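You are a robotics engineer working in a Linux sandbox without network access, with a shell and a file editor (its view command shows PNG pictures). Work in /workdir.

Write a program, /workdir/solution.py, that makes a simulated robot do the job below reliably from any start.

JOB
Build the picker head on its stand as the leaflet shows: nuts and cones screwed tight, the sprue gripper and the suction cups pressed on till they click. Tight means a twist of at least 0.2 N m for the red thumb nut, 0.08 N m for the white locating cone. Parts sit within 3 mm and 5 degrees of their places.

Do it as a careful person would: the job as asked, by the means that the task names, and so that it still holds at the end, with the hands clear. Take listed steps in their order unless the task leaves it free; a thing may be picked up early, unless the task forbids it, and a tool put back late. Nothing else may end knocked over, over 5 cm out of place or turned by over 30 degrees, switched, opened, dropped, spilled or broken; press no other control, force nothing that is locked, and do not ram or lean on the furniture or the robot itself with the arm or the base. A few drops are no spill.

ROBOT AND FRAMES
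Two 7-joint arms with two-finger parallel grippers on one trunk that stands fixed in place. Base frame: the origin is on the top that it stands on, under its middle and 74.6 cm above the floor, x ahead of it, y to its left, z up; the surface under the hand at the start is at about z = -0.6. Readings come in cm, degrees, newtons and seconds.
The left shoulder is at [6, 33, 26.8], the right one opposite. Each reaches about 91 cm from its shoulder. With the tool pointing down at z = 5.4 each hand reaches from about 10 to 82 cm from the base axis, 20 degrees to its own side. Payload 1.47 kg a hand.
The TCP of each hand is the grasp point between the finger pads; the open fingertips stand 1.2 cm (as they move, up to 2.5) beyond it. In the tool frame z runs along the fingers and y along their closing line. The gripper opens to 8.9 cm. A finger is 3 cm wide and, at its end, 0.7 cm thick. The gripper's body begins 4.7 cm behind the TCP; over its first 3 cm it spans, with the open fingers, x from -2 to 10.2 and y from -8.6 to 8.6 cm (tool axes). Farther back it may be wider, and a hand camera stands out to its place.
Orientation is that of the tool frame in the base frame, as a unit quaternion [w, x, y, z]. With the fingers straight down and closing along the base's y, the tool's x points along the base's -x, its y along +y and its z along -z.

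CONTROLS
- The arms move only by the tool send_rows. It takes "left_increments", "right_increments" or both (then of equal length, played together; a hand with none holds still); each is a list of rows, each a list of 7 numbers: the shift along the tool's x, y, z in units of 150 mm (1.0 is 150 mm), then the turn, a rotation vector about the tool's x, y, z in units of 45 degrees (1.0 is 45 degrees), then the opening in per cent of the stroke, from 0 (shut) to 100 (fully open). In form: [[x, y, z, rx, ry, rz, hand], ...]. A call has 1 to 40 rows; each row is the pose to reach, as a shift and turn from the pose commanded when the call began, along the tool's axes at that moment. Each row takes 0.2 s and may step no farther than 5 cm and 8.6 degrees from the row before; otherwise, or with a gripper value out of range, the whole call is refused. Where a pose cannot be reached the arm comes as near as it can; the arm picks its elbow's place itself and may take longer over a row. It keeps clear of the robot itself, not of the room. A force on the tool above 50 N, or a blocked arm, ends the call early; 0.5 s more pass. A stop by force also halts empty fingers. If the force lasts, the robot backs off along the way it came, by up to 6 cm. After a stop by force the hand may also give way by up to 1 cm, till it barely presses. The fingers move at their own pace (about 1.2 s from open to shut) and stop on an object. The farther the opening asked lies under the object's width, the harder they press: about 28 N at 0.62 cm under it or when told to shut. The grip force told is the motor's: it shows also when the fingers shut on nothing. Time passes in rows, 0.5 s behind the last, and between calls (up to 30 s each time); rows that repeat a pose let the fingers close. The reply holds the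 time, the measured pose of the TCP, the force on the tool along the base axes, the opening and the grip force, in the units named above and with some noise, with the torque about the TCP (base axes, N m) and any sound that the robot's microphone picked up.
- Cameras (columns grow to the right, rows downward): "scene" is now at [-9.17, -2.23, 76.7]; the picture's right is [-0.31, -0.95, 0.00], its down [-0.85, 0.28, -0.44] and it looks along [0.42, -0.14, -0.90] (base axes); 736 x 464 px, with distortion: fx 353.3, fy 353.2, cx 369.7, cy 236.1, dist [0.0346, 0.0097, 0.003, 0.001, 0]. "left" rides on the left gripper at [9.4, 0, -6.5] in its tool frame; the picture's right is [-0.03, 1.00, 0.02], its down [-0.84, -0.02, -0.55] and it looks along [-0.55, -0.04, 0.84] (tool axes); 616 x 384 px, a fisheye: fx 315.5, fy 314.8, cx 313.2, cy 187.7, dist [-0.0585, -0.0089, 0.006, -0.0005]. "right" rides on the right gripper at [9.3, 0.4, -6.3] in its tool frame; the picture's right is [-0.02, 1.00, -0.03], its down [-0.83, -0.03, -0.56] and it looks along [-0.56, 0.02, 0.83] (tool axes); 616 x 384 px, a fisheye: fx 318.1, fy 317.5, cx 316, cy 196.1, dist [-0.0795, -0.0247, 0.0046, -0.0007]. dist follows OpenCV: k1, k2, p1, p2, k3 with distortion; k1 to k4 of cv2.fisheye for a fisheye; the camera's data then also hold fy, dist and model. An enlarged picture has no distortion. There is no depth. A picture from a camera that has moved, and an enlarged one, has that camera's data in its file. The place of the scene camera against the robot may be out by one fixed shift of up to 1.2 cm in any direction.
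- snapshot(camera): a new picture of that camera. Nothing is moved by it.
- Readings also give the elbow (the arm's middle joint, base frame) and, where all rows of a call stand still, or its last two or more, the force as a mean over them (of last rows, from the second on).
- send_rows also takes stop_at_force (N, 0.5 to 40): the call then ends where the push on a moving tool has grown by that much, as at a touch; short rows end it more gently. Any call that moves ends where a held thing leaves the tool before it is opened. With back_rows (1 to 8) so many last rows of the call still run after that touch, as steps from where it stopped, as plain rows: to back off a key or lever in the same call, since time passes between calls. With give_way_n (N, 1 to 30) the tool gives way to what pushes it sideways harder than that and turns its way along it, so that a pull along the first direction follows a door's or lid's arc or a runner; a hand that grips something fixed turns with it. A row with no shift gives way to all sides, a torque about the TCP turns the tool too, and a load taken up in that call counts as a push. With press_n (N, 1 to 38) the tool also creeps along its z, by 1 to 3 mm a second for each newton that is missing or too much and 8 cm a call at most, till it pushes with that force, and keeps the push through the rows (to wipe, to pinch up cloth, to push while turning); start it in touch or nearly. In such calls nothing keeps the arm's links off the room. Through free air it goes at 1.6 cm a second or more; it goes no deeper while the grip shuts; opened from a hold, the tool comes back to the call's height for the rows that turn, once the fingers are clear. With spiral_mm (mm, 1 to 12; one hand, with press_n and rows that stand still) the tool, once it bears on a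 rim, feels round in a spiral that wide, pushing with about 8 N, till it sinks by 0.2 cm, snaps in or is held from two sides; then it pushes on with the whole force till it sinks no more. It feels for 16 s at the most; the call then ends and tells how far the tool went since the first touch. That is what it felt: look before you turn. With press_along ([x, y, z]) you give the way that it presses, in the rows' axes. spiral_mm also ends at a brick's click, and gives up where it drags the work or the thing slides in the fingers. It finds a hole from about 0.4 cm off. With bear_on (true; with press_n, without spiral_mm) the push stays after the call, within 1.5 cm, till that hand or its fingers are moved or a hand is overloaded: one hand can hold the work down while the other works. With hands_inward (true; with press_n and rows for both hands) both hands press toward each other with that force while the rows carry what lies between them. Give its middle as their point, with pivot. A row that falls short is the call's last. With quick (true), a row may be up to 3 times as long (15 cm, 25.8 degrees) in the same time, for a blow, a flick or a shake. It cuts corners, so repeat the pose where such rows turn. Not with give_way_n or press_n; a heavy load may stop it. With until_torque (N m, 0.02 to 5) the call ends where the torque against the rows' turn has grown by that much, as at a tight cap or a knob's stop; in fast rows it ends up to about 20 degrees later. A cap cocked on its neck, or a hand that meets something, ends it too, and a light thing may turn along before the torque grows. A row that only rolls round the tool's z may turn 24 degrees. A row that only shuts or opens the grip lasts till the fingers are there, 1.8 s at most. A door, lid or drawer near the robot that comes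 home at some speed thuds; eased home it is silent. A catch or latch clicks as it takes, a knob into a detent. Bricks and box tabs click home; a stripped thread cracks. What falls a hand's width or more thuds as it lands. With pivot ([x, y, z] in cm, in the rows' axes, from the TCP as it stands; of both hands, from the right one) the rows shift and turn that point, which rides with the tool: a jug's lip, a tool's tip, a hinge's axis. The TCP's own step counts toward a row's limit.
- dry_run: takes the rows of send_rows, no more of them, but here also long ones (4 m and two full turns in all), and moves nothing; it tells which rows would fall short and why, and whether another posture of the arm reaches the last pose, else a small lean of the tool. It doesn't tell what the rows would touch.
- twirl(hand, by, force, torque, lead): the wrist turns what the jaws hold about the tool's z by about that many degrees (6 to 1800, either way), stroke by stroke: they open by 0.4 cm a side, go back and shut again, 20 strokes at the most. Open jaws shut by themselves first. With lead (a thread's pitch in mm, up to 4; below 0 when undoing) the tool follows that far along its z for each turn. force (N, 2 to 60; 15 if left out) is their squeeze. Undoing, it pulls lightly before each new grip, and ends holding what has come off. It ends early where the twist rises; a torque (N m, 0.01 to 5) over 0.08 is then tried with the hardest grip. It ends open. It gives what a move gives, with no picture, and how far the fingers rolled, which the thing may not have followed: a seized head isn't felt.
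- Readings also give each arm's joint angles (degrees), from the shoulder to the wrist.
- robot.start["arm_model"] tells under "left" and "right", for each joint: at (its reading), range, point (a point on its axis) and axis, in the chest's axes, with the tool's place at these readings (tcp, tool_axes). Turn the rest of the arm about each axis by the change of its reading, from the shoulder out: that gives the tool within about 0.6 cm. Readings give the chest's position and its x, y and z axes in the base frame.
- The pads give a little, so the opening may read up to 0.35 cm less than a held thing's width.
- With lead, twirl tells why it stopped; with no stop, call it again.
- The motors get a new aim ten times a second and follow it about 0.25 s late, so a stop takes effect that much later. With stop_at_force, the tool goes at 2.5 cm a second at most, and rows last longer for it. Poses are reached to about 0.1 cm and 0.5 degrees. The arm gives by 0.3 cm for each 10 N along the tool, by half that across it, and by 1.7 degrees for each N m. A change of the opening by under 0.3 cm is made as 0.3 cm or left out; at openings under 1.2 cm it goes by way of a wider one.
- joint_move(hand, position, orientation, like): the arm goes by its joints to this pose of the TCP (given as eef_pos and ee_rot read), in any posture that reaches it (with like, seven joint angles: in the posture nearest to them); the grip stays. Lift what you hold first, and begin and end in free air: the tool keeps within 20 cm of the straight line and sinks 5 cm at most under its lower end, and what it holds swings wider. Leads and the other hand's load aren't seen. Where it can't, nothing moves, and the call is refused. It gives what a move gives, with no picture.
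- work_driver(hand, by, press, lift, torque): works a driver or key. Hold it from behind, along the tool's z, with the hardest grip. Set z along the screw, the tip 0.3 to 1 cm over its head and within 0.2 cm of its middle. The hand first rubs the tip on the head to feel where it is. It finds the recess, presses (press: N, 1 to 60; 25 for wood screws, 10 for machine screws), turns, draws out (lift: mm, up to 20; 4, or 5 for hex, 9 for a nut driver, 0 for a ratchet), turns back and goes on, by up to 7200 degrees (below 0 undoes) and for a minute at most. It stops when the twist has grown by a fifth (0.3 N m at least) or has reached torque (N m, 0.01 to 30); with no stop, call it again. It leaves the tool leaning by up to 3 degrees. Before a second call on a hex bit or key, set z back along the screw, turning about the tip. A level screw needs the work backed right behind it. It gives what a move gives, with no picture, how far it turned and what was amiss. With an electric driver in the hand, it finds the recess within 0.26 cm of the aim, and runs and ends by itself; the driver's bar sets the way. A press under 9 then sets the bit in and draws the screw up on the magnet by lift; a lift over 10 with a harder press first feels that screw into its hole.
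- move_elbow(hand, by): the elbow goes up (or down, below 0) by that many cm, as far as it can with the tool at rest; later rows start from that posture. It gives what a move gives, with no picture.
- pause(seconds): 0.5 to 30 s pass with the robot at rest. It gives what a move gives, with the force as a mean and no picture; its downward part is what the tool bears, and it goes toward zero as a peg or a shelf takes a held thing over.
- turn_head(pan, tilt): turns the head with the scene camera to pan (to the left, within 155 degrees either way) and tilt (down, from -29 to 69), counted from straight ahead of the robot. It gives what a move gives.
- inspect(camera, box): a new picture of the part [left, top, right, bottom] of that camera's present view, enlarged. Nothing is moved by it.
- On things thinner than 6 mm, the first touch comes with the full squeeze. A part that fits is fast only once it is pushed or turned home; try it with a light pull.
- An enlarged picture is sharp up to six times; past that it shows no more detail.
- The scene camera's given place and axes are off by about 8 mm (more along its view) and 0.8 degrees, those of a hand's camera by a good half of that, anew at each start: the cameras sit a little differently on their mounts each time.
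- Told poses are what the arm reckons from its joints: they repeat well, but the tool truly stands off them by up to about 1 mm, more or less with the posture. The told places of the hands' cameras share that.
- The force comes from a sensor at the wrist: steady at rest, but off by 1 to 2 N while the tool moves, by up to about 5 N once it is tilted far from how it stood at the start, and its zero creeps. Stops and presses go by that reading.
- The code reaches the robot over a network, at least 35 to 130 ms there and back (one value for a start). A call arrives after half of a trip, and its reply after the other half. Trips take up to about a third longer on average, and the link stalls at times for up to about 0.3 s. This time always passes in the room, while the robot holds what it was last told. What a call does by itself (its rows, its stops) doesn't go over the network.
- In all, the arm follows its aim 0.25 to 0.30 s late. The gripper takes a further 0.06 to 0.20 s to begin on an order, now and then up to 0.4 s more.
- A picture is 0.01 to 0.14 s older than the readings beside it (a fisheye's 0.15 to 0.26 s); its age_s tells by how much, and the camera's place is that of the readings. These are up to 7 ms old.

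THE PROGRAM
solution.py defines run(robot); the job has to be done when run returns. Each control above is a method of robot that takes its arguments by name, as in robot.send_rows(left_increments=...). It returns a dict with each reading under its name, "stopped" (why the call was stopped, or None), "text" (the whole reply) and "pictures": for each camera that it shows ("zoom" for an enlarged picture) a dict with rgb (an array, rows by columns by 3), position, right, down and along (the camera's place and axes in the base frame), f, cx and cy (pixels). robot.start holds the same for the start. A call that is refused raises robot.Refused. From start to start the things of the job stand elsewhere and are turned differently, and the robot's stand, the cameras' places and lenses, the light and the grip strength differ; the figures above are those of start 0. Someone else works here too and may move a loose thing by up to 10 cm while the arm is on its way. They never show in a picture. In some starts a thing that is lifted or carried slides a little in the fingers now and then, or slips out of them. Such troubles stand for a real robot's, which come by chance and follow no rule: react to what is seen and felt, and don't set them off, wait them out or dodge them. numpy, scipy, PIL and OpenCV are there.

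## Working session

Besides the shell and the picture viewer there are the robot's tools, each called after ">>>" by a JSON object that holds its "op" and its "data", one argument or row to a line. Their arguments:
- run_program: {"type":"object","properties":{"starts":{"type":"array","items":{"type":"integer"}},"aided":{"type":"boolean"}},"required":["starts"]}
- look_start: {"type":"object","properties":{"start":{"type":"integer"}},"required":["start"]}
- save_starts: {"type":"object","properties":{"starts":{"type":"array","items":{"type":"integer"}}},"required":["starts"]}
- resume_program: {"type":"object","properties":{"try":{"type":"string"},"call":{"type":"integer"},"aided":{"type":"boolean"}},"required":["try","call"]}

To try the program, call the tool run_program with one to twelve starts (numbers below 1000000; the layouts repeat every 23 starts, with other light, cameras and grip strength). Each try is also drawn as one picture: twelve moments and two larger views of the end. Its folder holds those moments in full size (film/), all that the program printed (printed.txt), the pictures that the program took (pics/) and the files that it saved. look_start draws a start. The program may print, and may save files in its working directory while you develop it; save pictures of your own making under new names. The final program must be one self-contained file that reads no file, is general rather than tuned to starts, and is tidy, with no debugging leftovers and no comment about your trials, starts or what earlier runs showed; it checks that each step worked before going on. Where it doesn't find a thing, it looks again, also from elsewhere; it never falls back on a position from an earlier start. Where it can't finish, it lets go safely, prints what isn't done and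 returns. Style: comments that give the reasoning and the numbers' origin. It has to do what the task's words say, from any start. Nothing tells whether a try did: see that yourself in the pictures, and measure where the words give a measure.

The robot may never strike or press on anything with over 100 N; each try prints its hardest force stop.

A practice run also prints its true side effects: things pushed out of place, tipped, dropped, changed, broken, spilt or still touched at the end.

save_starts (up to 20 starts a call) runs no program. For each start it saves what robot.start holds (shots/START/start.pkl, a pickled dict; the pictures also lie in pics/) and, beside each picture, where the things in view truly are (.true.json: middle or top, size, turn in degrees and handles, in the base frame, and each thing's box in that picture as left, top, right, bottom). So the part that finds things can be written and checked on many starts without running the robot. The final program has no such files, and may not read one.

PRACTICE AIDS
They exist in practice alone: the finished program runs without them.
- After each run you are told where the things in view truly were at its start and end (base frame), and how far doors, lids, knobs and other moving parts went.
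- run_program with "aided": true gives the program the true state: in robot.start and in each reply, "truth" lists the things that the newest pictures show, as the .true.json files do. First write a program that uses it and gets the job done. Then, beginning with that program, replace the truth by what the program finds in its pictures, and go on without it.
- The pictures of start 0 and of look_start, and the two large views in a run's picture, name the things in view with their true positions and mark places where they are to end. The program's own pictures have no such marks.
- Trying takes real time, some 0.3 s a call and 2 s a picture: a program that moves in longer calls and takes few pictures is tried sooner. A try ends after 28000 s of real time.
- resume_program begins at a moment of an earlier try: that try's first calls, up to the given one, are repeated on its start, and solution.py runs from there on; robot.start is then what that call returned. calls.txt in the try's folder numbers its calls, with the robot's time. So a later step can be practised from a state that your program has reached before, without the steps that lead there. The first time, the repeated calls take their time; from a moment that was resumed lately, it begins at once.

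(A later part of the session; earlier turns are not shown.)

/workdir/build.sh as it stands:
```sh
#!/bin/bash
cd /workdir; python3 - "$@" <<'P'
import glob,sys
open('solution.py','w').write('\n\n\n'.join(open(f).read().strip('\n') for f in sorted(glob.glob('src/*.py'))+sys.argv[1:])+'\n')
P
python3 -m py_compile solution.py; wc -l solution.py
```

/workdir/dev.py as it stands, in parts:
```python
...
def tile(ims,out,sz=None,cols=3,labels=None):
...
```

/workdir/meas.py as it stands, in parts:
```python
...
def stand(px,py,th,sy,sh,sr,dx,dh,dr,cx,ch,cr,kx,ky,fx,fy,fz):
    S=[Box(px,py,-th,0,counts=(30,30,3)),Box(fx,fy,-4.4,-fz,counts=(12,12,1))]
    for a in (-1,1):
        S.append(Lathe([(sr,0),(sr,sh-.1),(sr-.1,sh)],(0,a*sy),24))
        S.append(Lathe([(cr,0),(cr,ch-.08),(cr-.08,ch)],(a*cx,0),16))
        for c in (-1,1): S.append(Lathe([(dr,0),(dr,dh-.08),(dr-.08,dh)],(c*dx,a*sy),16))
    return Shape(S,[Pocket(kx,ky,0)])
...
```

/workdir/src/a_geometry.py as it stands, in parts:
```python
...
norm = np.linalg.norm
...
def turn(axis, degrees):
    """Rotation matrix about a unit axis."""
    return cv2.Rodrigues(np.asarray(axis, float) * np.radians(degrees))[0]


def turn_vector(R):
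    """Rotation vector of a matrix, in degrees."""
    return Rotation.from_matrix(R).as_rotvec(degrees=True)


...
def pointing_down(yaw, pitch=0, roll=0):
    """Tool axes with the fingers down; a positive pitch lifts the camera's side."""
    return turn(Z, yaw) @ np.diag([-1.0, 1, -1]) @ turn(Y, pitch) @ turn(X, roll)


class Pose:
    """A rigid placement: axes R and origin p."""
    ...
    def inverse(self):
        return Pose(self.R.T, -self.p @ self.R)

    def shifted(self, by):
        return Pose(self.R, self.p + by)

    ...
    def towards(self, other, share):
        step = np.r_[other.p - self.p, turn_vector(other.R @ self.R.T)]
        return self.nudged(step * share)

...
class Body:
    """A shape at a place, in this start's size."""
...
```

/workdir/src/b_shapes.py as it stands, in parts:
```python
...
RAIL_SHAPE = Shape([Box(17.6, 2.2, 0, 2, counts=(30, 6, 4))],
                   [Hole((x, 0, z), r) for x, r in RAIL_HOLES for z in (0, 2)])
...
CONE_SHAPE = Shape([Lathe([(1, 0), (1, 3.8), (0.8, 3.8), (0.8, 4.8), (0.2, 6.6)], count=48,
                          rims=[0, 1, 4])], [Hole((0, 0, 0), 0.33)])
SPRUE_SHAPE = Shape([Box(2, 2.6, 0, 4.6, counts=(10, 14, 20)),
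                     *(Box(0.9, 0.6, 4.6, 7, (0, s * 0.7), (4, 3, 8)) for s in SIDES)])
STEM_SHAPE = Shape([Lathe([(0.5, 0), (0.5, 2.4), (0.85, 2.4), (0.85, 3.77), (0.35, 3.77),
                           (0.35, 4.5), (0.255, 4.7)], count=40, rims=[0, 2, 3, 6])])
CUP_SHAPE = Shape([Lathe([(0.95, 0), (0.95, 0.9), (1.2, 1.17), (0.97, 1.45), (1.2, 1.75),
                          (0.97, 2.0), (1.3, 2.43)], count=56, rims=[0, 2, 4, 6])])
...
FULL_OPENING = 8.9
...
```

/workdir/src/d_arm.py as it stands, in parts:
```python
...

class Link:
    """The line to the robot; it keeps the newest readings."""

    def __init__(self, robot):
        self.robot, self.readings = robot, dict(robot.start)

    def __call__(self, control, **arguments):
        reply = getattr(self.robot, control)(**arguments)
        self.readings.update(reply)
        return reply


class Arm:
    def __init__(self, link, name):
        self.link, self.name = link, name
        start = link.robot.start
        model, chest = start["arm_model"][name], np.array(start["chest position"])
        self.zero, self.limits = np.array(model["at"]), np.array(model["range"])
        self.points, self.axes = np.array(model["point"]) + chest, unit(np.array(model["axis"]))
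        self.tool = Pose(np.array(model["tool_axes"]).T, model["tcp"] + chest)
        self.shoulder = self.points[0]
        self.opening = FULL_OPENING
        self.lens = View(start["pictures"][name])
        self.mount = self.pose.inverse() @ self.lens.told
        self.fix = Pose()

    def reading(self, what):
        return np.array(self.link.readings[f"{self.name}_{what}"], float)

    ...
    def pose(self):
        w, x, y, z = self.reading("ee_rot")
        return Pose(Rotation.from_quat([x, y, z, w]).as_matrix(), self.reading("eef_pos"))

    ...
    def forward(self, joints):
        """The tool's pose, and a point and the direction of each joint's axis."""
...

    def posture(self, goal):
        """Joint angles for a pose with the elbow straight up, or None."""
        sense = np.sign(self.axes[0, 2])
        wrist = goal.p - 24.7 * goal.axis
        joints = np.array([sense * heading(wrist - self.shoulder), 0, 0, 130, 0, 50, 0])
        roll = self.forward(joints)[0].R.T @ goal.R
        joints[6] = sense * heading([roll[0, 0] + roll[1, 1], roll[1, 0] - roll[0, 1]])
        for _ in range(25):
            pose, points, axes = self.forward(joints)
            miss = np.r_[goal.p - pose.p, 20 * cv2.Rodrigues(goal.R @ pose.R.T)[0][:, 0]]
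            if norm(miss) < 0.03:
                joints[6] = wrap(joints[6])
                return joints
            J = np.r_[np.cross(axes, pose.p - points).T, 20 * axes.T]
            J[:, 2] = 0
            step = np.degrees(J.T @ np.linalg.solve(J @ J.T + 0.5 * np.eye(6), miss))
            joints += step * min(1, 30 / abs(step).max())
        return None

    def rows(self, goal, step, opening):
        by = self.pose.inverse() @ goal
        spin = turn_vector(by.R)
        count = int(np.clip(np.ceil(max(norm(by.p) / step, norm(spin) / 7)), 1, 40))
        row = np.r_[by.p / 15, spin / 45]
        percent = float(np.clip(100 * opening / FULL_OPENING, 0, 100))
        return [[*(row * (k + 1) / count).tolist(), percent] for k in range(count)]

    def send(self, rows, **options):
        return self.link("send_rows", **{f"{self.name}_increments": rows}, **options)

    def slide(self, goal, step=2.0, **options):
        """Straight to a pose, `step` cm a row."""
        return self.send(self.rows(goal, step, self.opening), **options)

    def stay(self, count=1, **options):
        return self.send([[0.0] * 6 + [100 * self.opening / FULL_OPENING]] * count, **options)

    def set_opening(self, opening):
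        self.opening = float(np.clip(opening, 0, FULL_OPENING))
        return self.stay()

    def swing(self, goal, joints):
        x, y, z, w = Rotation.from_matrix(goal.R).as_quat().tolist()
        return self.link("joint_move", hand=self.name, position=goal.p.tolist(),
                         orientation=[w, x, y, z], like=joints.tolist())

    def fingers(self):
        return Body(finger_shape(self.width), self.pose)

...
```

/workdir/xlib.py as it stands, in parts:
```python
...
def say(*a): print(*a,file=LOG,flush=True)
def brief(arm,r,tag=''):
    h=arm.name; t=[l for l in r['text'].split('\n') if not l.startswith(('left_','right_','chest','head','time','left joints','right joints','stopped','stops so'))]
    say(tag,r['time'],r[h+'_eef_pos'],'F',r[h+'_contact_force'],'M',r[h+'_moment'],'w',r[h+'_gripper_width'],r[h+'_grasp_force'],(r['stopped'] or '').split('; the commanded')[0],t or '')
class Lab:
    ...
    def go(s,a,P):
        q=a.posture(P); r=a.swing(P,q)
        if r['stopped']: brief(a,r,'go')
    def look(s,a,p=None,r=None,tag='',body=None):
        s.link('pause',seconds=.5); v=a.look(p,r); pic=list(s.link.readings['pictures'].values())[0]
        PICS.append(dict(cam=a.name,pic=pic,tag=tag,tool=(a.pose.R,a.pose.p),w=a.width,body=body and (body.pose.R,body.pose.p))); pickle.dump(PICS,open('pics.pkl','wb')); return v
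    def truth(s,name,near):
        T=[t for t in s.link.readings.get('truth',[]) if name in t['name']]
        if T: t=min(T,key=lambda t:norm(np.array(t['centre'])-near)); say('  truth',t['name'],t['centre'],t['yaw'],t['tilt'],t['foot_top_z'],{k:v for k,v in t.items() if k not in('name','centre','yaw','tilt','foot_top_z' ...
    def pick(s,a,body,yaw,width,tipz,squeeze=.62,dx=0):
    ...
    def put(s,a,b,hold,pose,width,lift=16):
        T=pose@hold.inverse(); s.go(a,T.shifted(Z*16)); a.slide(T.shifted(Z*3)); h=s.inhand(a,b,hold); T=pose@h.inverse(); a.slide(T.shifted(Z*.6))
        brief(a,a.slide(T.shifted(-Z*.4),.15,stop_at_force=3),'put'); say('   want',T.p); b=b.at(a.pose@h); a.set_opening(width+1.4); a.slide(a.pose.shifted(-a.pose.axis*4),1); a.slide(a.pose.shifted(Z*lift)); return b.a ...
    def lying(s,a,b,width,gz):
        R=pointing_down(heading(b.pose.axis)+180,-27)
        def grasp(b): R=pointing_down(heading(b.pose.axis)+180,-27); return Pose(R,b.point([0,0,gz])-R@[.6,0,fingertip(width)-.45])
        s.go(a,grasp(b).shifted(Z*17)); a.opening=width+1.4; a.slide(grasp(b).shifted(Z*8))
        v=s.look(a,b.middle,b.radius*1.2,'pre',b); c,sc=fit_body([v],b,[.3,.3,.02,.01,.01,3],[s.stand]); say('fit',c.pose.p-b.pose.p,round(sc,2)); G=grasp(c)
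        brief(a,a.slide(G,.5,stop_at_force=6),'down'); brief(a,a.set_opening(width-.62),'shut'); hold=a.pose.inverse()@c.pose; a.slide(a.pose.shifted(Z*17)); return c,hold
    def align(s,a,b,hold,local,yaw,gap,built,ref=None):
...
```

```bash
cd /workdir
cat > t1.py <<'E'
from dev import *
class Rb: start=pickle.load(open('shots/0/start.pkl','rb'))
l=Link(Rb)
for h in('left','right'):
    a=Arm(l,h); P,p,ax=a.forward(np.zeros(7)); print(P.p,P.R.T.round(2).tolist()); print(np.c_[p,ax].round(2)); print(a.mount.p,a.mount.R.T)
E
python3 t1.py; cat runs/006_start0/calls.txt | tail -32 | tr '\n' ';'; python3 - <<'E'
from dev import *
L=pickle.load(open('runs/006_start0/pics.pkl','rb'))
tile([l['pic']['rgb'][:,:,::-1] for l in L],'tmp/a.png',cols=5,sz=330,labels=[f"{i} {l['tag']}" for i,l in enumerate(L)])
E
```

```text
[ -4.111  33.012 115.019] [[-1.0, 0.0, -0.0], [-0.0, -1.0, 0.0], [-0.0, 0.0, 1.0]]
[[  6.    33.01  26.79   0.     0.    -1.  ]
 [  6.    33.01  26.79   0.     1.     0.  ]
 [  6.    33.01  56.1    0.    -0.    -1.  ]
 [ 11.25  33.01  56.1    0.     1.    -0.  ]
 [  3.5   33.01  90.34   0.    -0.    -1.  ]
 [  3.5   33.01  90.34   0.     1.    -0.  ]
 [ -4.11  33.01 100.04   0.    -0.    -1.  ]]
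[ 9.43  0.05 -6.31] [[-0.035  0.999  0.023]
 [-0.836 -0.017 -0.548]
 [-0.548 -0.039  0.836]]
[ -4.104 -32.99  115.027] [[-1.0, -0.0, 0.0], [0.0, -1.0, -0.0], [0.0, -0.0, 1.0]]
[[  6.   -32.99  26.79   0.     0.     1.  ]
 [  6.   -32.99  26.79   0.     1.     0.  ]
 [  6.   -32.99  56.09   0.     0.     1.  ]
 [ 11.25 -32.99  56.09   0.     1.    -0.  ]
 [  3.5  -32.99  90.34   0.     0.     1.  ]
 [  3.5  -32.99  90.34  -0.     1.    -0.  ]
 [ -4.1  -32.99 100.05   0.    -0.     1.  ]]
[ 9.357  0.49  -6.299] [[-0.016  0.999 -0.029]
 [-0.827 -0.029 -0.561]
 [-0.561  0.015  0.827]]
60 97.3 s pause;61 97.4 s inspect;62 98.7 s send_rows;63 100.8 s send_rows;64 102.7 s send_rows;65 105.2 s send_rows;66 107.0 s joint_move;67 108.8 s send_rows;68 109.9 s pause;69 110.0 s inspect;70 111.2 s pause;71 111.3 s inspect;72 113.0 s send_rows;73 113.9 s send_rows;74 116.7 s send_rows;75 117.8 s pause;76 117.9 s inspect;77 181.7 s twirl;78 182.8 s pause;79 182.9 s inspect;80 262.0 s twirl;81 263.1 s pause;82 263.2 s inspect;83 264.1 s send_rows;84 266.2 s send_rows;85 270.8 s joint_move;86 272.5 s send_rows;87 273.6 s pause;88 273.7 s inspect;89 277.6 s send_rows;90 279.6 s send_rows;91 282.1 s send_rows;
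```

View /workdir/tmp/a.png

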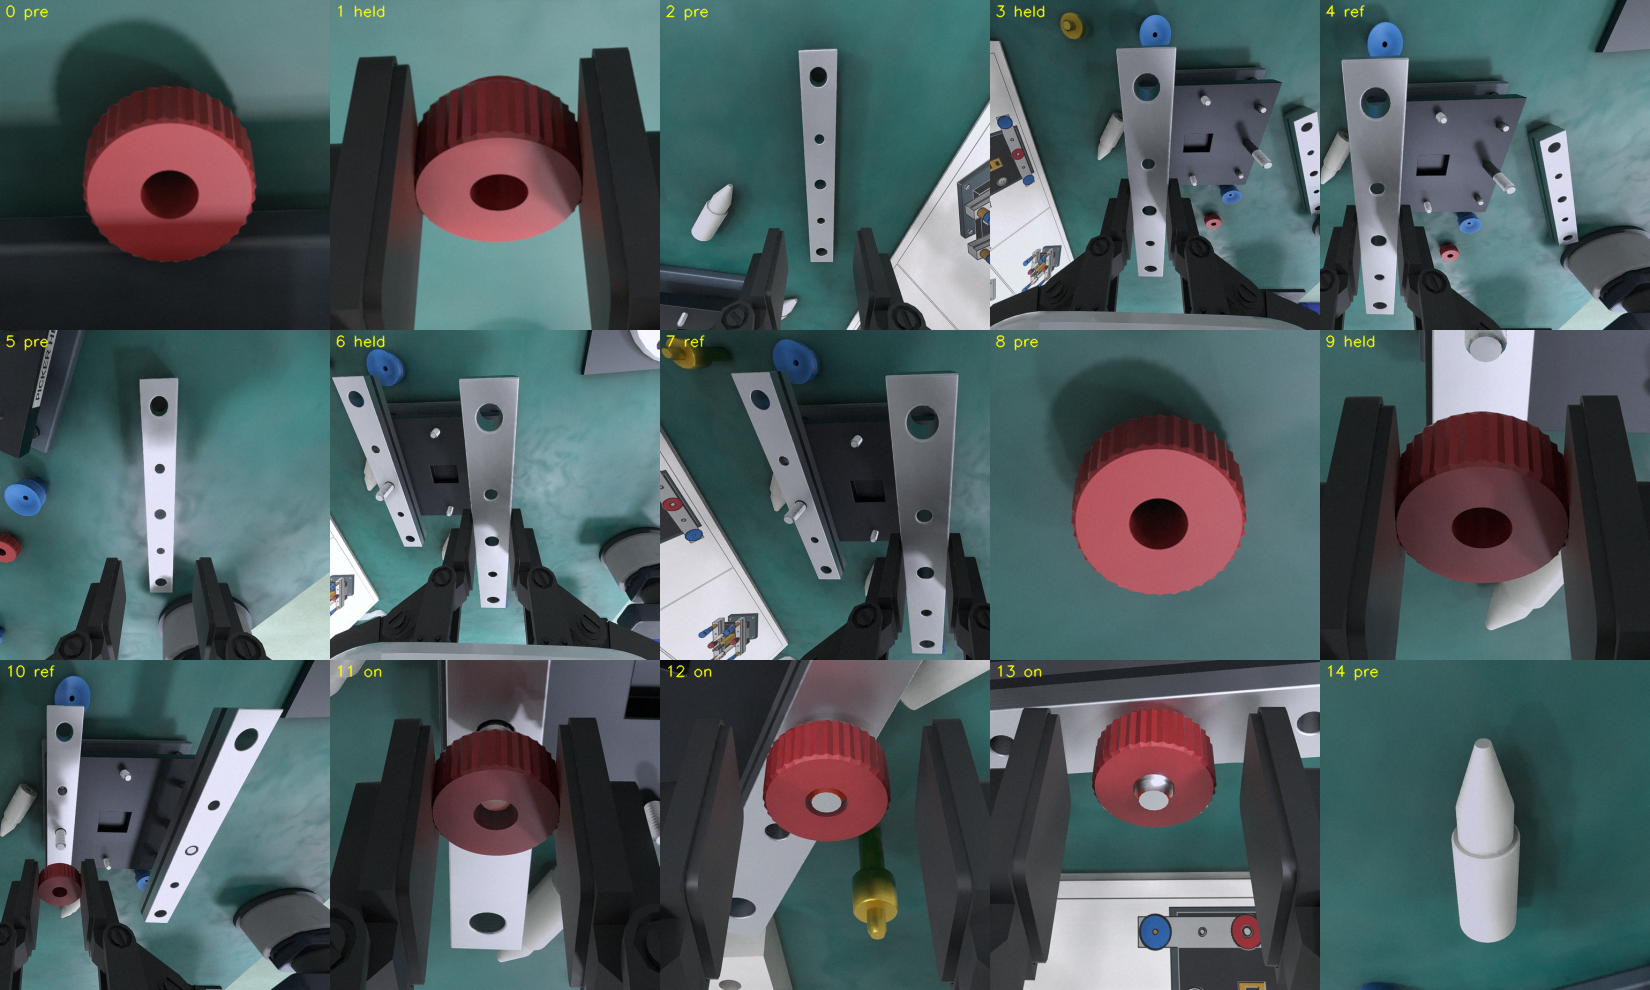

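```bash
cd /workdir; python3 - <<'E'
import re
s=open('src/d_arm.py').read()
a=s.index('    def posture(self, goal):'); b=s.index('    def rows(self')
s=s[:a]+'''    def posture(self, goal):
        """Joint angles for a pose with the elbow straight up and the wrist least bent, or None.

        Each angle of the last joint fixes the wrist's place and so the arm's triangle. The
        right one is where the forearm stands square to the axis of the sixth joint."""
        upper, fore, hand = self.links
        l1, l2 = norm(upper), norm(fore)

        def solve(q7):
            x6 = -np.cos(q7)[:, None] * goal.R[:, 0] + np.sin(q7)[:, None] * goal.R[:, 1]
            y6 = -np.sin(q7)[:, None] * goal.R[:, 0] - np.cos(q7)[:, None] * goal.R[:, 1]
            x, y, z = (goal.p - hand[2] * goal.axis - hand[0] * x6 - self.shoulder).T
            q1, slope, span = np.arctan2(y, x), np.arctan2(np.hypot(x, y), z), norm([x, y, z], axis=0)
            c1, c2 = ((a * a + span ** 2 - b * b) / (2 * a * span) for a, b in ((l1, l2), (l2, l1)))
            q2 = slope - np.arccos(np.clip(c1, -1, 1)) - np.arctan2(upper[0], upper[2])
            lean = slope + np.arccos(np.clip(c2, -1, 1)) - np.arctan2(fore[0], fore[2])
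            x4 = np.c_[np.cos(lean) * np.cos(q1), np.cos(lean) * np.sin(q1), -np.sin(lean)]
            z4 = np.c_[np.sin(lean) * np.cos(q1), np.sin(lean) * np.sin(q1), np.cos(lean)]
            q5 = np.arctan2(-(x4 * y6).sum(1), y6[:, 1] * np.cos(q1) - y6[:, 0] * np.sin(q1))
            q6 = np.arctan2(-(z4 * x6).sum(1), z4 @ goal.axis)
            joints = np.degrees([q1, q2, 0 * q1, lean - q2, q5, q6, q7]).T * self.senses
            return joints, (z4 * y6).sum(1), c1 < 0.995

        grid = np.linspace(-np.pi, np.pi, 91)
        skew = solve(grid)[1]
        k = np.flatnonzero(skew[:-1] * skew[1:] <= 0)
        joints, skew, reached = solve(grid[k] + (grid[1] - grid[0]) * skew[k] / (skew[k] - skew[k + 1]))
        free = (joints > self.limits[:, 0]) & (joints < self.limits[:, 1])
        joints = joints[reached & free.all(1) & (abs(skew) < 0.02) & (abs(joints[:, 4]) < 115)]
        return joints[abs(joints[:, 4]).argmin()] if len(joints) else None

'''+s[b:]
s=s.replace('''        self.shoulder = self.points[0]
''','''        upright, points, axes = self.forward(np.zeros(7))
        self.shoulder, self.senses = points[0], np.sign(axes.sum(1))
        self.links = points[3] - points[0], points[5] - points[3], upright.p - points[5]
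''').replace('''self.zero, self.limits = np.array(model["at"]), np.array(model["range"])''','''self.zero = np.array(model["at"])
        self.limits = np.array(model["range"]) + np.outer([5, 3, 5, 1, 5, 5, 8], [1, -1])''')
open('src/d_arm.py','w').write(s)
E
cat > t1.py <<'E'
from dev import *
class Rb: start=pickle.load(open('shots/0/start.pkl','rb'))
l=Link(Rb); rng=np.random.default_rng(0)
for h in('left','right'):
    a=Arm(l,h); t=time.time(); e=[]
    for i in range(300):
        G=Pose(pointing_down(rng.uniform(-180,180),rng.uniform(-30,65),rng.uniform(-10,10)),[rng.uniform(10,45),rng.uniform(-20,20),rng.uniform(2,20)]); q=a.posture(G)
        if q is not None: P=a.forward(q)[0]; e.append([norm(P.p-G.p),norm(turn_vector(P.R.T@G.R))])
    print(len(e),np.max(e,0),time.time()-t)
a=Arm(l,'left')
for y in range(-180,180,30): print(y,a.posture(Pose(pointing_down(y,63),[33,2,3])))
E
python3 t1.py; grep '89.7' runs/006_start0/calls.txt
cat > x1.py <<'E'
def run(robot):
    say(robot.start.keys())
    s=Lab(robot); L,R=s.L,s.R; k=s.k; L.opening=1.58
    brief(L,L.stay(2,press_n=6,spiral_mm=2),'spiral')
    brief(L,L.slide(Pose(L.pose.R,[*L.pose.p[:2],6.6]),.3,stop_at_force=5),'in'); L.set_opening(3.4); L.slide(L.pose.shifted(Z*14))
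    built=[Body(RAIL_SHAPE,s.stand.pose@Pose(p=[0,t*4.8*k,0]),k) for t in(-1,1)]
    def enter(a,T,need,f=4):
        for i in range(3):
            brief(a,a.slide(Pose(a.pose.R,[*a.pose.p[:2],T.p[2]-.2]),.2,stop_at_force=f),'in'); say('   left',a.pose.p[2]-T.p[2])
            if a.pose.p[2]<T.p[2]+need: return
            brief(a,a.stay(2,press_n=6,spiral_mm=2),'spiral')
    a=np.array([.472,.882,0]); b,hold=s.lying(L,Body(CONE_SHAPE,Pose(np.c_[Z,np.cross(a,Z),a],[29.48,-5.77,s.tz+k]),k),2,2.6)
    Rp=pointing_down(150,63); b=s.put(L,b,hold,Pose(Rp@hold.R,[38,-2,s.tz]),2)
    b,hold=s.pick(L,b,90,2,2.3); s.truth('cone',b.pose.p)
    T,seat=s.align(L,b,hold,[4.4,0,0],-110,1.2,built)
    enter(L,T,1.0)
    s.look(L,seat.p+Z*2,4,'on'); s.truth('cone',seat.p)
    for i in range(4):
        r=s.link('twirl',hand='left',by=1800,force=15,torque=.14,lead=1); brief(L,r,'twirl'); s.look(L,seat.p+Z*2,4,'on'); s.truth('cone',seat.p)
        if r['stopped']: break
    L.set_opening(3); L.slide(L.pose.shifted(Z*12)); built.append(Body(CONE_SHAPE,seat,k))
    s.go(L,Pose(pointing_down(90),[25,30,25]))
    a=np.array([.667,-.745,0]); b,hold=s.lying(R,Body(SPRUE_SHAPE,Pose(np.c_[Z,np.cross(a,Z),a],[35.05,-54.22,s.tz+k]),k),2.6,3.0)
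    Rp=pointing_down(170,63); b=s.put(R,b,hold,Pose(Rp@hold.R,[42,-62,s.tz]),2.6)
    b,hold=s.pick(R,b,170,2.6,3.1); s.truth('grip',b.pose.p)
    T,seat=s.align(R,b,hold,[0,0,-.8],87.46,.8,built)
    enter(R,T,.65); s.look(R,seat.p+Z*2,4,'on'); s.truth('grip',seat.p)
    brief(R,R.stay(6,press_n=20),'press'); brief(R,R.stay(6,press_n=38),'press');  s.look(R,seat.p+Z*2,4,'on'); s.truth('grip',seat.p)
    R.set_opening(3.3); R.slide(R.pose.shifted(Z*12)); built.append(Body(SPRUE_SHAPE,seat,k))
    b,hold=s.pick(R,Body(STEM_SHAPE,Pose(p=[25.25,-52.05,s.tz]),k),90,1.7,2.5)
    T,seat=s.align(R,b,hold,[-7.4,-4.8,-.4],150,2.4,built,built[0])
    enter(R,T,.2); R.set_opening(3); R.slide(R.pose.shifted(Z*5)); s.look(R,seat.p+Z*2,4,'on'); s.truth('stem',seat.p); R.slide(R.pose.shifted(Z*7)); built.append(Body(STEM_SHAPE,seat,k))
    b,hold=s.pick(R,Body(CUP_SHAPE,Pose(p=[29.45,-42.8,s.tz]),k),20,2.6,.5)
    T,seat=s.align(R,b,hold,[-7.4,-4.8,3.4],150,.9,built,built[-1])
    enter(R,T,.75); s.look(R,seat.p+Z*1,3,'on'); s.truth('suction',seat.p)
    brief(R,R.stay(6,press_n=20),'press'); brief(R,R.stay(6,press_n=35),'press');  s.look(R,seat.p+Z*1,3,'on'); s.truth('suction',seat.p)
    R.set_opening(3.6); R.slide(R.pose.shifted(Z*7)); s.look(R,seat.p+Z*1,6,'on'); s.truth('suction',seat.p)
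E
./build.sh xlib.py x1.py
```

```text
250 [0.011 0.019] 0.1102747917175293
256 [0.016 0.033] 0.11090397834777832
-180 [ 87.028  48.621   0.    136.141  84.626 -63.347   5.319]
-150 [ 76.213  30.173   0.    128.267 -65.042  70.682 158.044]
-120 [ 71.899  41.517   0.    106.253 -41.658  86.175 156.557]
-90 [ 63.632  52.602   0.     84.427 -23.886 102.237 161.954]
-60 None
-30 None
0 [  31.824   49.841    0.      89.88    28.341   98.227 -159.851]
30 [  24.398   38.468    0.     112.215   47.043   81.844 -156.286]
60 [  21.528   27.376    0.     133.605   72.844   67.268 -159.545]
90 [ 12.536  47.592   0.    143.806 -72.198 -65.995 -12.19 ]
120 [ 36.757  50.696   0.    158.107 -20.586 -89.807 -10.953]
150 [ 69.551  49.408   0.    156.609  34.793 -83.879  16.311]
55 89.7 s send_rows
691 solution.py
```

```bash
cd /workdir; sed -i 's/pointing_down(150,63)/pointing_down(50,63)/; s/Rp=pointing_down(170,63); b=s.put(R,b,hold,Pose(Rp@hold.R,\[42,-62,s.tz\])/Rp=pointing_down(-160,63); b=s.put(R,b,hold,Pose(Rp@hold.R,[34,-64,s.tz])/; s/\[38,-2,s.tz\]/[31,2,s.tz]/;s/s.pick(R,b,170,/s.pick(R,b,-160,/' x1.py; ./build.sh xlib.py x1.py
```

```text
691 solution.py
```

>>> {"op": "resume_program", "data": {
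  "try": "006_start0",
  "call": 55,
  "aided": true
}}

```text
start 0: the program crashed; ended at 116 s after 14 calls; force stops 0; side effects: ph cone1 is still touched; picture: runs/007_start0/film.png
truly, at the start (base frame, cm): aluminium rail middle [12.2, -12.2, 0.4], turned -62.0 degrees; aluminium rail middle [39.9, 1.8, 0.4], turned 99.0 degrees; brass cup stem middle [44.2, -32.7, 1.7], turned 104.0 degrees; brass cup stem middle [25.2, -52.1, 1.7], turned -31.0 degrees; brass cup stem middle [26.0, -38.4, 1.7], turned 128.0 degrees; brass cup stem middle [38.0, -29.2, 1.7], turned 24.0 degrees; red thumb nut middle [25.7, -26.3, 0.2], turned 30.0 degrees; white locating cone middle [37.6, -18.0, 0.4], turned 56.0 degrees; red thumb nut middle [16.0, -46.4, 0.2], turned 168.0 degrees; white locating cone middle [31.0, -2.9, 0.4], turned 62.0 degrees; blue suction cup middle [22.6, 14.0, 0.6], turned 105.0 degrees; blue suction cup middle [31.7, -28.3, 0.6], turned 29.0 degrees; blue suction cup middle [21.8, -8.9, 0.6], turned -5.0 degrees; blue suction cup middle [29.4, -42.8, 0.6], turned -91.0 degrees; sprue gripper middle [37.3, -56.9, 0.4], turned -48.0 degrees; leaflet middle [58.9, -7.8, 13.4], turned -96.0 degrees
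truly, at the end (base frame, cm): aluminium rail middle [23.0, -18.7, 4.8], turned -92.0 degrees; aluminium rail middle [32.6, -19.1, 4.8], turned -92.0 degrees; brass cup stem middle [44.2, -32.7, 1.7], turned 104.0 degrees; brass cup stem middle [25.2, -52.1, 1.7], turned -31.0 degrees; brass cup stem middle [26.0, -38.4, 1.7], turned 128.0 degrees; brass cup stem middle [38.0, -29.2, 1.7], turned 24.0 degrees; red thumb nut middle [23.1, -2.0, 0.2], turned 30.0 degrees; white locating cone middle [37.6, -18.0, 0.4], turned 56.0 degrees; red thumb nut middle [16.0, -46.4, 0.2], turned 168.0 degrees; white locating cone middle [31.0, -2.9, 17.3], turned -27.0 degrees; blue suction cup middle [22.6, 14.0, 0.6], turned 105.0 degrees; blue suction cup middle [31.7, -28.3, 0.6], turned 29.0 degrees; blue suction cup middle [21.8, -8.9, 0.6], turned -5.0 degrees; blue suction cup middle [29.4, -42.8, 0.6], turned -91.0 degrees; sprue gripper middle [37.3, -56.9, 0.4], turned -48.0 degrees; leaflet middle [58.9, -7.8, 13.4], turned -96.0 degrees
Traceback (most recent call last):
  File "solution.py", line 667, in run
    Rp=pointing_down(50,63); b=s.put(L,b,hold,Pose(Rp@hold.R,[31,2,s.tz]),2)
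                               ~~~~~^^^^^^^^^^^^^^^^^^^^^^^^^^^^^^^^^^^^^^^^
  File "solution.py", line 637, in put
    T=pose@hold.inverse(); s.go(a,T.shifted(Z*16)); a.slide(T.shifted(Z*3)); h=s.inhand(a,b,hold); T=pose@h.inverse(); a.slide(T.shifted(Z*.6))
                           ~~~~^^^^^^^^^^^^^^^^^^^
  File "solution.py", line 613, in go
    q=a.posture(P); r=a.swing(P,q)
                      ~~~~~~~^^^^^
  File "solution.py", line 578, in swing
    return self.link("joint_move", hand=self.name, position=goal.p.tolist(),
           ~~~~~~~~~^^^^^^^^^^^^^^^^^^^^^^^^^^^^^^^^^^^^^^^^^^^^^^^^^^^^^^^^
  File "solution.py", line 475, in __call__
    reply = getattr(self.robot, control)(**arguments)
Refused: it found no way there; nothing moved
```

```bash
cd /workdir; D=$(ls -d runs/* | tail -1); cat $D/log.txt | grep -v '^up' | cut -c1-250
```

```text
dict_keys(['stopped', 'text', 'time', 'left_eef_pos', 'left_ee_rot', 'left_contact_force', 'left_moment', 'left_gripper_width', 'left_grasp_force', 'left_joint angles', 'left_elbow', 'right_eef_pos', 'right_ee_rot', 'right_contact_force', 'right_mome
spiral 96.5 [23.03, -18.72, 6.85] F [-0.3, 0.2, -1.5] M [0.0, 0.0, 0.0] w 2.21 28.1 stopped in row 2 (left hand): it sank and bears again, or is held from two sides ['the left tool went since the first touch: [0.0, 0.09, -2.01]']
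in 97.6 [23.02, -18.75, 6.86] F [0.0, 0.0, -1.7] M [0.01, 0.0, 0.0] w 2.21 28.0 stopped in row 1 (left hand): the force on the tool changed by as much as was asked 
fit [ 0.04 -0.02 -0.  ] 0.79
down 111.0 [30.98, -3.13, 2.55] F [-0.2, 0.0, 0.3] M [0.02, -0.04, 0.01] w 3.4 0.2  
shut 113.0 [31.0, -3.13, 2.55] F [-0.3, -0.3, 0.3] M [0.06, -0.04, 0.0] w 1.99 20.9  
```

```bash
cd /workdir; python3 - <<'E'
s=open('src/d_arm.py').read()
a=s.index('    def rows(self'); b=s.index('    def stay(')
s=s[:a]+'''    def arc(self, start, goal):
        """Poses along the joints' direct way, which keeps them in range, at an even height."""
        q0, q1 = self.posture(start), self.posture(goal)
        if q1 is None:
            return None
        q0 = self.joints if q0 is None else q0
        poses = []
        for share in np.linspace(0, 1, 3 + int(abs(q1 - q0).max() / 12))[1:-1]:
            pose = self.forward(q0 + share * (q1 - q0))[0]
            pose.p[2] = start.p[2] + share * (goal.p[2] - start.p[2])
            poses.append(pose)
        return [*poses, goal]

    def rows(self, poses):
        here, percent = self.pose.inverse(), 100 * self.opening / FULL_OPENING
        return [[*(by.p / 15).tolist(), *(turn_vector(by.R) / 45).tolist(), percent]
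                for by in (here @ pose for pose in poses)]

    def send(self, rows, **options):
        return self.link("send_rows", **{f"{self.name}_increments": rows}, **options)

    def follow(self, corners, step=3.0, **options):
        """Through the poses in straight lines, `step` cm or 7 degrees a row at most."""
        poses = between([self.pose, *corners], step, 7)
        # 24 rows turn by less than half a turn, so a row's rotation vector is never in doubt.
        for k in range(0, len(poses), 24):
            reply = self.send(self.rows(poses[k:k + 24]), **options)
            if reply["stopped"]:
                break
        return reply

    def slide(self, goal, step=2.0, **options):
        return self.follow([goal], step, **options)

'''+s[b:]
s=s.replace('''class Link:''','''def between(corners, step, degrees):
    """Poses along straight lines from the first corner (left out) through the others."""
    poses = []
    for a, b in zip(corners, corners[1:]):
        count = max(norm(b.p - a.p) / step, norm(turn_vector(a.R.T @ b.R)) / degrees, 1)
        poses += [a.towards(b, share) for share in np.linspace(0, 1, int(np.ceil(count)) + 1)[1:]]
    return poses


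class Link:''')
open('src/d_arm.py','w').write(s)
s=open('xlib.py').read()
s=s.replace("q=a.posture(P); r=a.swing(P,q)","q=a.posture(P); r=a.follow(a.arc(a.pose,P)); say('   go',q.round(),a.joints.round(),round(norm(a.pose.p-P.p),2),'elbow',round(norm(a.forward(q)[1][3]-a.reading('elbow')),1))")
open('xlib.py','w').write(s)
E
sed -i 's/say(robot.start.keys())/say(list(robot.start)[-5:],list(robot.start["pictures"]))/' x1.py; ./build.sh xlib.py x1.py
```

```text
719 solution.py
```

>>> {"op": "resume_program", "data": {
  "try": "006_start0",
  "call": 55,
  "aided": true
}}

```text
start 0: the program ran to its end; ended at 413 s after 145 calls; force stops 0; side effects: none; picture: runs/008_start0/film.png
truly, at the start (base frame, cm): aluminium rail middle [12.2, -12.2, 0.4], turned -62.0 degrees; aluminium rail middle [39.9, 1.8, 0.4], turned 99.0 degrees; brass cup stem middle [44.2, -32.7, 1.7], turned 104.0 degrees; brass cup stem middle [25.2, -52.1, 1.7], turned -31.0 degrees; brass cup stem middle [26.0, -38.4, 1.7], turned 128.0 degrees; brass cup stem middle [38.0, -29.2, 1.7], turned 24.0 degrees; red thumb nut middle [25.7, -26.3, 0.2], turned 30.0 degrees; white locating cone middle [37.6, -18.0, 0.4], turned 56.0 degrees; red thumb nut middle [16.0, -46.4, 0.2], turned 168.0 degrees; white locating cone middle [31.0, -2.9, 0.4], turned 62.0 degrees; blue suction cup middle [22.6, 14.0, 0.6], turned 105.0 degrees; blue suction cup middle [31.7, -28.3, 0.6], turned 29.0 degrees; blue suction cup middle [21.8, -8.9, 0.6], turned -5.0 degrees; blue suction cup middle [29.4, -42.8, 0.6], turned -91.0 degrees; sprue gripper middle [37.3, -56.9, 0.4], turned -48.0 degrees; leaflet middle [58.9, -7.8, 13.4], turned -96.0 degrees
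truly, at the end (base frame, cm): aluminium rail middle [23.0, -18.7, 4.8], turned -92.0 degrees; aluminium rail middle [32.6, -19.0, 4.8], turned -92.0 degrees; brass cup stem middle [44.2, -32.7, 1.7], turned 104.0 degrees; brass cup stem middle [32.3, -26.4, 5.7], turned -19.0 degrees; brass cup stem middle [26.0, -38.4, 1.7], turned 128.0 degrees; brass cup stem middle [38.0, -29.2, 1.7], turned 24.0 degrees; red thumb nut middle [23.1, -2.0, 0.2], turned 30.0 degrees; white locating cone middle [37.6, -18.0, 0.4], turned 56.0 degrees; red thumb nut middle [16.0, -46.4, 0.2], turned 168.0 degrees; white locating cone middle [28.0, -14.4, 7.1], turned 120.0 degrees; blue suction cup middle [22.6, 14.0, 0.6], turned 105.0 degrees; blue suction cup middle [31.7, -28.3, 0.6], turned 29.0 degrees; blue suction cup middle [21.8, -8.9, 0.6], turned -5.0 degrees; blue suction cup middle [32.3, -26.4, 8.4], turned -9.0 degrees; sprue gripper middle [27.8, -18.8, 6.4], turned 88.0 degrees; stem rack middle [36.9, -44.3, 0.8], turned -66.0 degrees
```

```bash
cd /workdir; D=$(ls -d runs/* | tail -1); cat $D/log.txt | grep -v '^up\|^over\|^down\|^   want' | sed 's/stopped in row//; s/the force on the tool changed by as much as was asked/touch/' | cut -c1-250
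```

```text
['head pan, tilt', ' 11 (left hand)', 'truth', 'pictures', 'arm_model'] []
spiral 96.8 [23.03, -18.74, 6.85] F [0.1, -0.3, -1.6] M [0.04, 0.02, -0.01] w 2.21 27.3  2 (left hand): it sank and bears again, or is held from two sides ['the left tool went since the first touch: [-0.01, 0.08, -2.0]']
in 97.8 [23.03, -18.76, 6.85] F [0.2, 0.1, -1.5] M [0.0, 0.04, -0.01] w 2.21 27.3  1 (left hand): touch 
   go [ 45.  -8.   0. 136.  35.  50.  85.] [ 51.  -8.  -6. 136.  34.  49.  85.] 0.03 elbow 0.4
fit [ 0.05 -0.04 -0.  ] 0.79
shut 117.3 [30.92, -3.15, 2.55] F [-0.3, -0.4, 0.7] M [0.08, -0.05, -0.01] w 1.99 23.9  
   go [  18.    6.    0.  132.   56.   83. -142.] [  46.    8.  -29.  132.   59.   86. -143.] 0.08 elbow 1.7
inhand [-1.69  0.03  3.3 ] [-1.68  0.07  3.31] [0.07 0.2  0.04] 0.93
put 135.3 [32.43, 3.62, 2.42] F [-0.3, -0.5, 0.7] M [0.03, -0.03, -0.03] w 1.99 24.2  7 (left hand): touch 
   go [ 51. -13.   0. 133.  -0.  60. -39.] [ 57. -12.  -5. 133.  -1.  60. -38.] 0.03 elbow 0.7
fit [-0.   -0.11 -0.  ] 0.88
shut 153.4 [31.03, 1.88, 4.21] F [0.1, 0.2, 0.5] M [-0.02, 0.0, 0.0] w 1.99 21.8  
  truth white locating cone [30.9, 1.9, 19.7] 53.0 0 [16.4, 23.0] {}
   go [ 65.  11.   0. 107.   0.  63. 135.] [ 61.  11.   4. 107.  -1.  63. 136.] 0.08 elbow 0.4
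inhand [-0.02  0.06  4.84] [-0.04  0.1   4.84] [ 0.07 -0.4   0.  ] 0.84
ref [ 0.06 -0.05 -0.  ] 0.77
T [ 27.98 -14.35   8.61]
in 174.1 [27.97, -14.37, 8.98] F [0.1, 0.0, 1.0] M [-0.01, -0.01, 0.01] w 1.99 21.2  8 (left hand): touch 
   left 0.36636286147342645
  truth white locating cone [28.0, -14.4, 7.4] -147.0 0 [4.1, 10.7] {}
twirl 246.2 [27.95, -14.43, 8.64] F [-0.1, 0.2, 0.3] M [-0.01, -0.02, -0.01] w 3.09 0.1 the twist at the wrist rose to the torque asked for ['fingers rolled: 1159.0', 'strokes: 8']
  truth white locating cone [28.0, -14.4, 7.1] 120.0 0 [3.8, 10.4] {}
   go [  9. -61.   0. 157.   0.  84. -81.] [ -4. -62.   9. 157.   8.  85. -90.] 0.05 elbow 6.1
   go [-40.   9.  -0. 110.   4.  88.   7.] [-41.   9.   2. 110.   4.  88.   8.] 0.08 elbow 0.1
fit [0.03 0.   0.  ] 0.46
shut 268.5 [37.35, -56.81, 2.46] F [-1.1, -0.4, -1.5] M [0.13, -0.08, -0.07] w 2.6 27.5  
   go [ -80.    1.   -0.  138.   65.   76. -138.] [ -65.    2.  -14.  138.   65.   76. -138.] 0.06 elbow 0.3
inhand [-2.12 -0.    3.42] [-2.16  0.04  3.53] [ 0.07 -0.19  0.11] 0.74
put 284.4 [31.97, -64.72, 2.84] F [-0.3, -0.6, -1.8] M [0.14, -0.28, 0.09] w 2.6 27.0  7 (right hand): touch 
   go [-48.  -9.  -0. 128.  -0.  61. -68.] [-55.  -9.   7. 128.   1.  61. -69.] 0.11 elbow 0.6
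fit [ 0.02  0.05 -0.  ] 0.66
shut 300.8 [34.08, -63.9, 4.99] F [0.1, 0.1, -0.7] M [-0.01, 0.0, 0.01] w 2.6 27.2  
  truth sprue gripper [34.0, -64.0, 19.9] -160.0 0 [16.4, 23.4] {}
   go [ 33. -43.   0. 156.  -0.  67. 126.] [-31. -70.  47. 152.  44.  90.  81.] 0.14 elbow 28.8
inhand [-0.05  0.02  5.62] [-0.14  0.03  5.75] [-0.22  0.19 -0.15] 0.71
ref [-0.01 -0.06 -0.09] 0.83
T [ 27.81 -18.97   8.64]
in 317.7 [27.85, -18.94, 9.23] F [-0.3, -0.2, -1.4] M [0.04, -0.02, 0.01] w 2.6 26.8  5 (right hand): touch 
   left 0.5897868412567835
  truth sprue gripper [27.8, -18.8, 7.1] 88.0 0 [3.6, 10.6] {}
press 320.8 [27.91, -18.9, 8.56] F [-5.7, -1.6, 16.9] M [-0.1, 0.25, -0.02] w 2.6 27.3  
press 322.7 [27.86, -18.79, 7.43] F [-11.7, -2.9, 28.4] M [-0.12, 0.22, -0.01] w 2.6 27.1  ['heard: snap']
  truth sprue gripper [27.8, -18.8, 6.4] 88.0 0 [2.9, 9.9] {}
   go [-45. -41.  -0. 154.  -0.  67.  45.] [-54. -41.   8. 154.   6.  67.  40.] 0.1 elbow 3.3
fit [ 0.02 -0.04 -0.  ] 0.73
shut 340.3 [25.22, -52.09, 4.36] F [-0.2, 0.1, -0.4] M [-0.04, -0.02, 0.01] w 1.68 21.7  
   go [ 14. -40.   0. 154.  -0.  66.  44.] [-17. -45.  27. 154.  20.  70.  25.] 0.18 elbow 11.2
inhand [-0.   -0.05  4.99] [-0.19 -0.04  5.13] [ 1.1  -0.67  0.01] 0.82
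ref [ 0.09 -0.06 -0.03] 0.94
T [ 32.51 -26.59   8.47]
in 354.3 [32.52, -26.56, 10.78] F [-0.1, 0.2, -0.2] M [-0.03, -0.02, 0.0] w 1.68 21.3  5 (right hand): touch 
   left 2.3068686266571845
spiral 361.8 [32.24, -26.48, 8.34] F [0.4, 0.5, 0.7] M [-0.05, 0.01, 0.0] w 1.68 20.9  2 (right hand): it sank and bears again, or is held from two sides ['the right tool went since the first touch: [-0.3, 0.1, -2.43]']
in 362.6 [32.24, -26.47, 8.34] F [-0.9, 0.5, 2.8] M [-0.12, 0.02, 0.0] w 1.68 20.8  
   left -0.133131373342815
  truth brass cup stem [32.3, -26.4, 5.7] 29.0 0 [3.4, 8.1] {}
   go [-23. -44.  -0. 159.  -0.  65. 137.] [-61. -52.  33. 158.  27.  72. 112.] 0.06 elbow 15.4
fit [-0.01  0.02 -0.  ] 0.94
shut 382.6 [29.46, -42.75, 2.48] F [-0.3, 0.3, -0.5] M [-0.08, -0.03, 0.01] w 2.16 5.8  
   go [ 14. -40.   0. 154.  -0.  66.  44.] [-14. -44.  24. 154.  18.  69.  28.] 0.06 elbow 9.9
inhand [ 0.03 -0.01  3.11] [-0.04 -0.11  3.17] [-0.02 -0.41 -0.14] 0.49
ref [ 0.01 -0.   -0.04] 0.75
T [ 32.27 -26.52  10.32]
in 401.4 [32.32, -26.51, 10.41] F [-0.2, 0.4, 0.9] M [-0.05, 0.01, 0.0] w 2.56 17.1  8 (right hand): touch 
   left 0.09156404482033409
  truth blue suction cup [32.3, -26.5, 8.6] 39.0 1 [7.3, 9.8] {}
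press 404.5 [32.55, -26.55, 10.18] F [-3.9, -2.8, 19.4] M [-0.12, 0.1, -0.01] w 2.56 16.6  ['heard: snap']
press 406.9 [32.65, -26.58, 8.49] F [-3.8, -5.3, 23.0] M [-0.08, 0.03, 0.03] w 2.69 25.6  
  truth blue suction cup [32.5, -26.5, 8.4] 39.0 2 [7.1, 9.7] {}
  truth blue suction cup [32.3, -26.4, 8.4] -9.0 0 [7.2, 9.7] {}
```

```bash
cd /workdir
python3 - <<'E'
s=open('src/d_arm.py').read()
a=s.index('    def swing('); b=s.index('    def fingers(')
s=s[:a]+'''    def travel(self, path):
        """Along an arc by short joint moves, which keep the elbow up; rows would let it drift."""
        for leg in np.array_split(np.array(path, object), -(-len(path) // 10)):
            goal, joints = leg[-1], self.posture(leg[-1])
            x, y, z, w = Rotation.from_matrix(goal.R).as_quat().tolist()
            try:
                reply = self.follow(leg) if joints is None else self.link(
                    "joint_move", hand=self.name, position=goal.p.tolist(),
                    orientation=[w, x, y, z], like=joints.tolist())
            except self.link.robot.Refused:
                reply = self.follow(leg)
            if reply["stopped"]:
                break
        return reply

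'''+s[b:]
open('src/d_arm.py','w').write(s)
s=open('xlib.py').read()
s=s.replace("r=a.follow(a.arc(a.pose,P))","r=a.travel(a.arc(a.pose,P))").replace("w=a.width,body","w=a.width,truth=s.link.readings.get('truth'),joints={h:s.link.readings[h+'_joint angles'] for h in ('left','right')},body")
open('xlib.py','w').write(s)
E
cat > x1.py <<'E'
def run(robot):
    s=Lab(robot); L,R=s.L,s.R; L.fix=R.fix=Pose(); t0=time.time(); say(time.ctime())
    def vp(a,az,r):
        sg=1 if a is R else -1; az*=sg; Rm=pointing_down(az+sg*90,30); c=a.shoulder+turn(Z,az)@X*r; c[2]=46
        return Pose(Rm,c-Rm@a.mount.p)
    for a in(L,R): a.slide(Pose(a.pose.R,[*a.pose.p[:2],40]),3)
    s.go(R,vp(R,-70,28))
    for az,r in((70,28),(30,38),(-15,33),(-70,28)): s.go(L,vp(L,az,r)); s.look(L,tag='survey')
    for az,r in((70,28),(30,38),(-15,33),(-70,28))[::-1]: s.go(R,vp(R,az,r)); s.look(R,tag='survey')
    for a in(L,R):
        a.set_opening(6); s.look(a,a.pose([0,0,1]),5,tag='fingers')
    say(time.time()-t0)
E
./build.sh xlib.py x1.py
```

```text
704 solution.py
```

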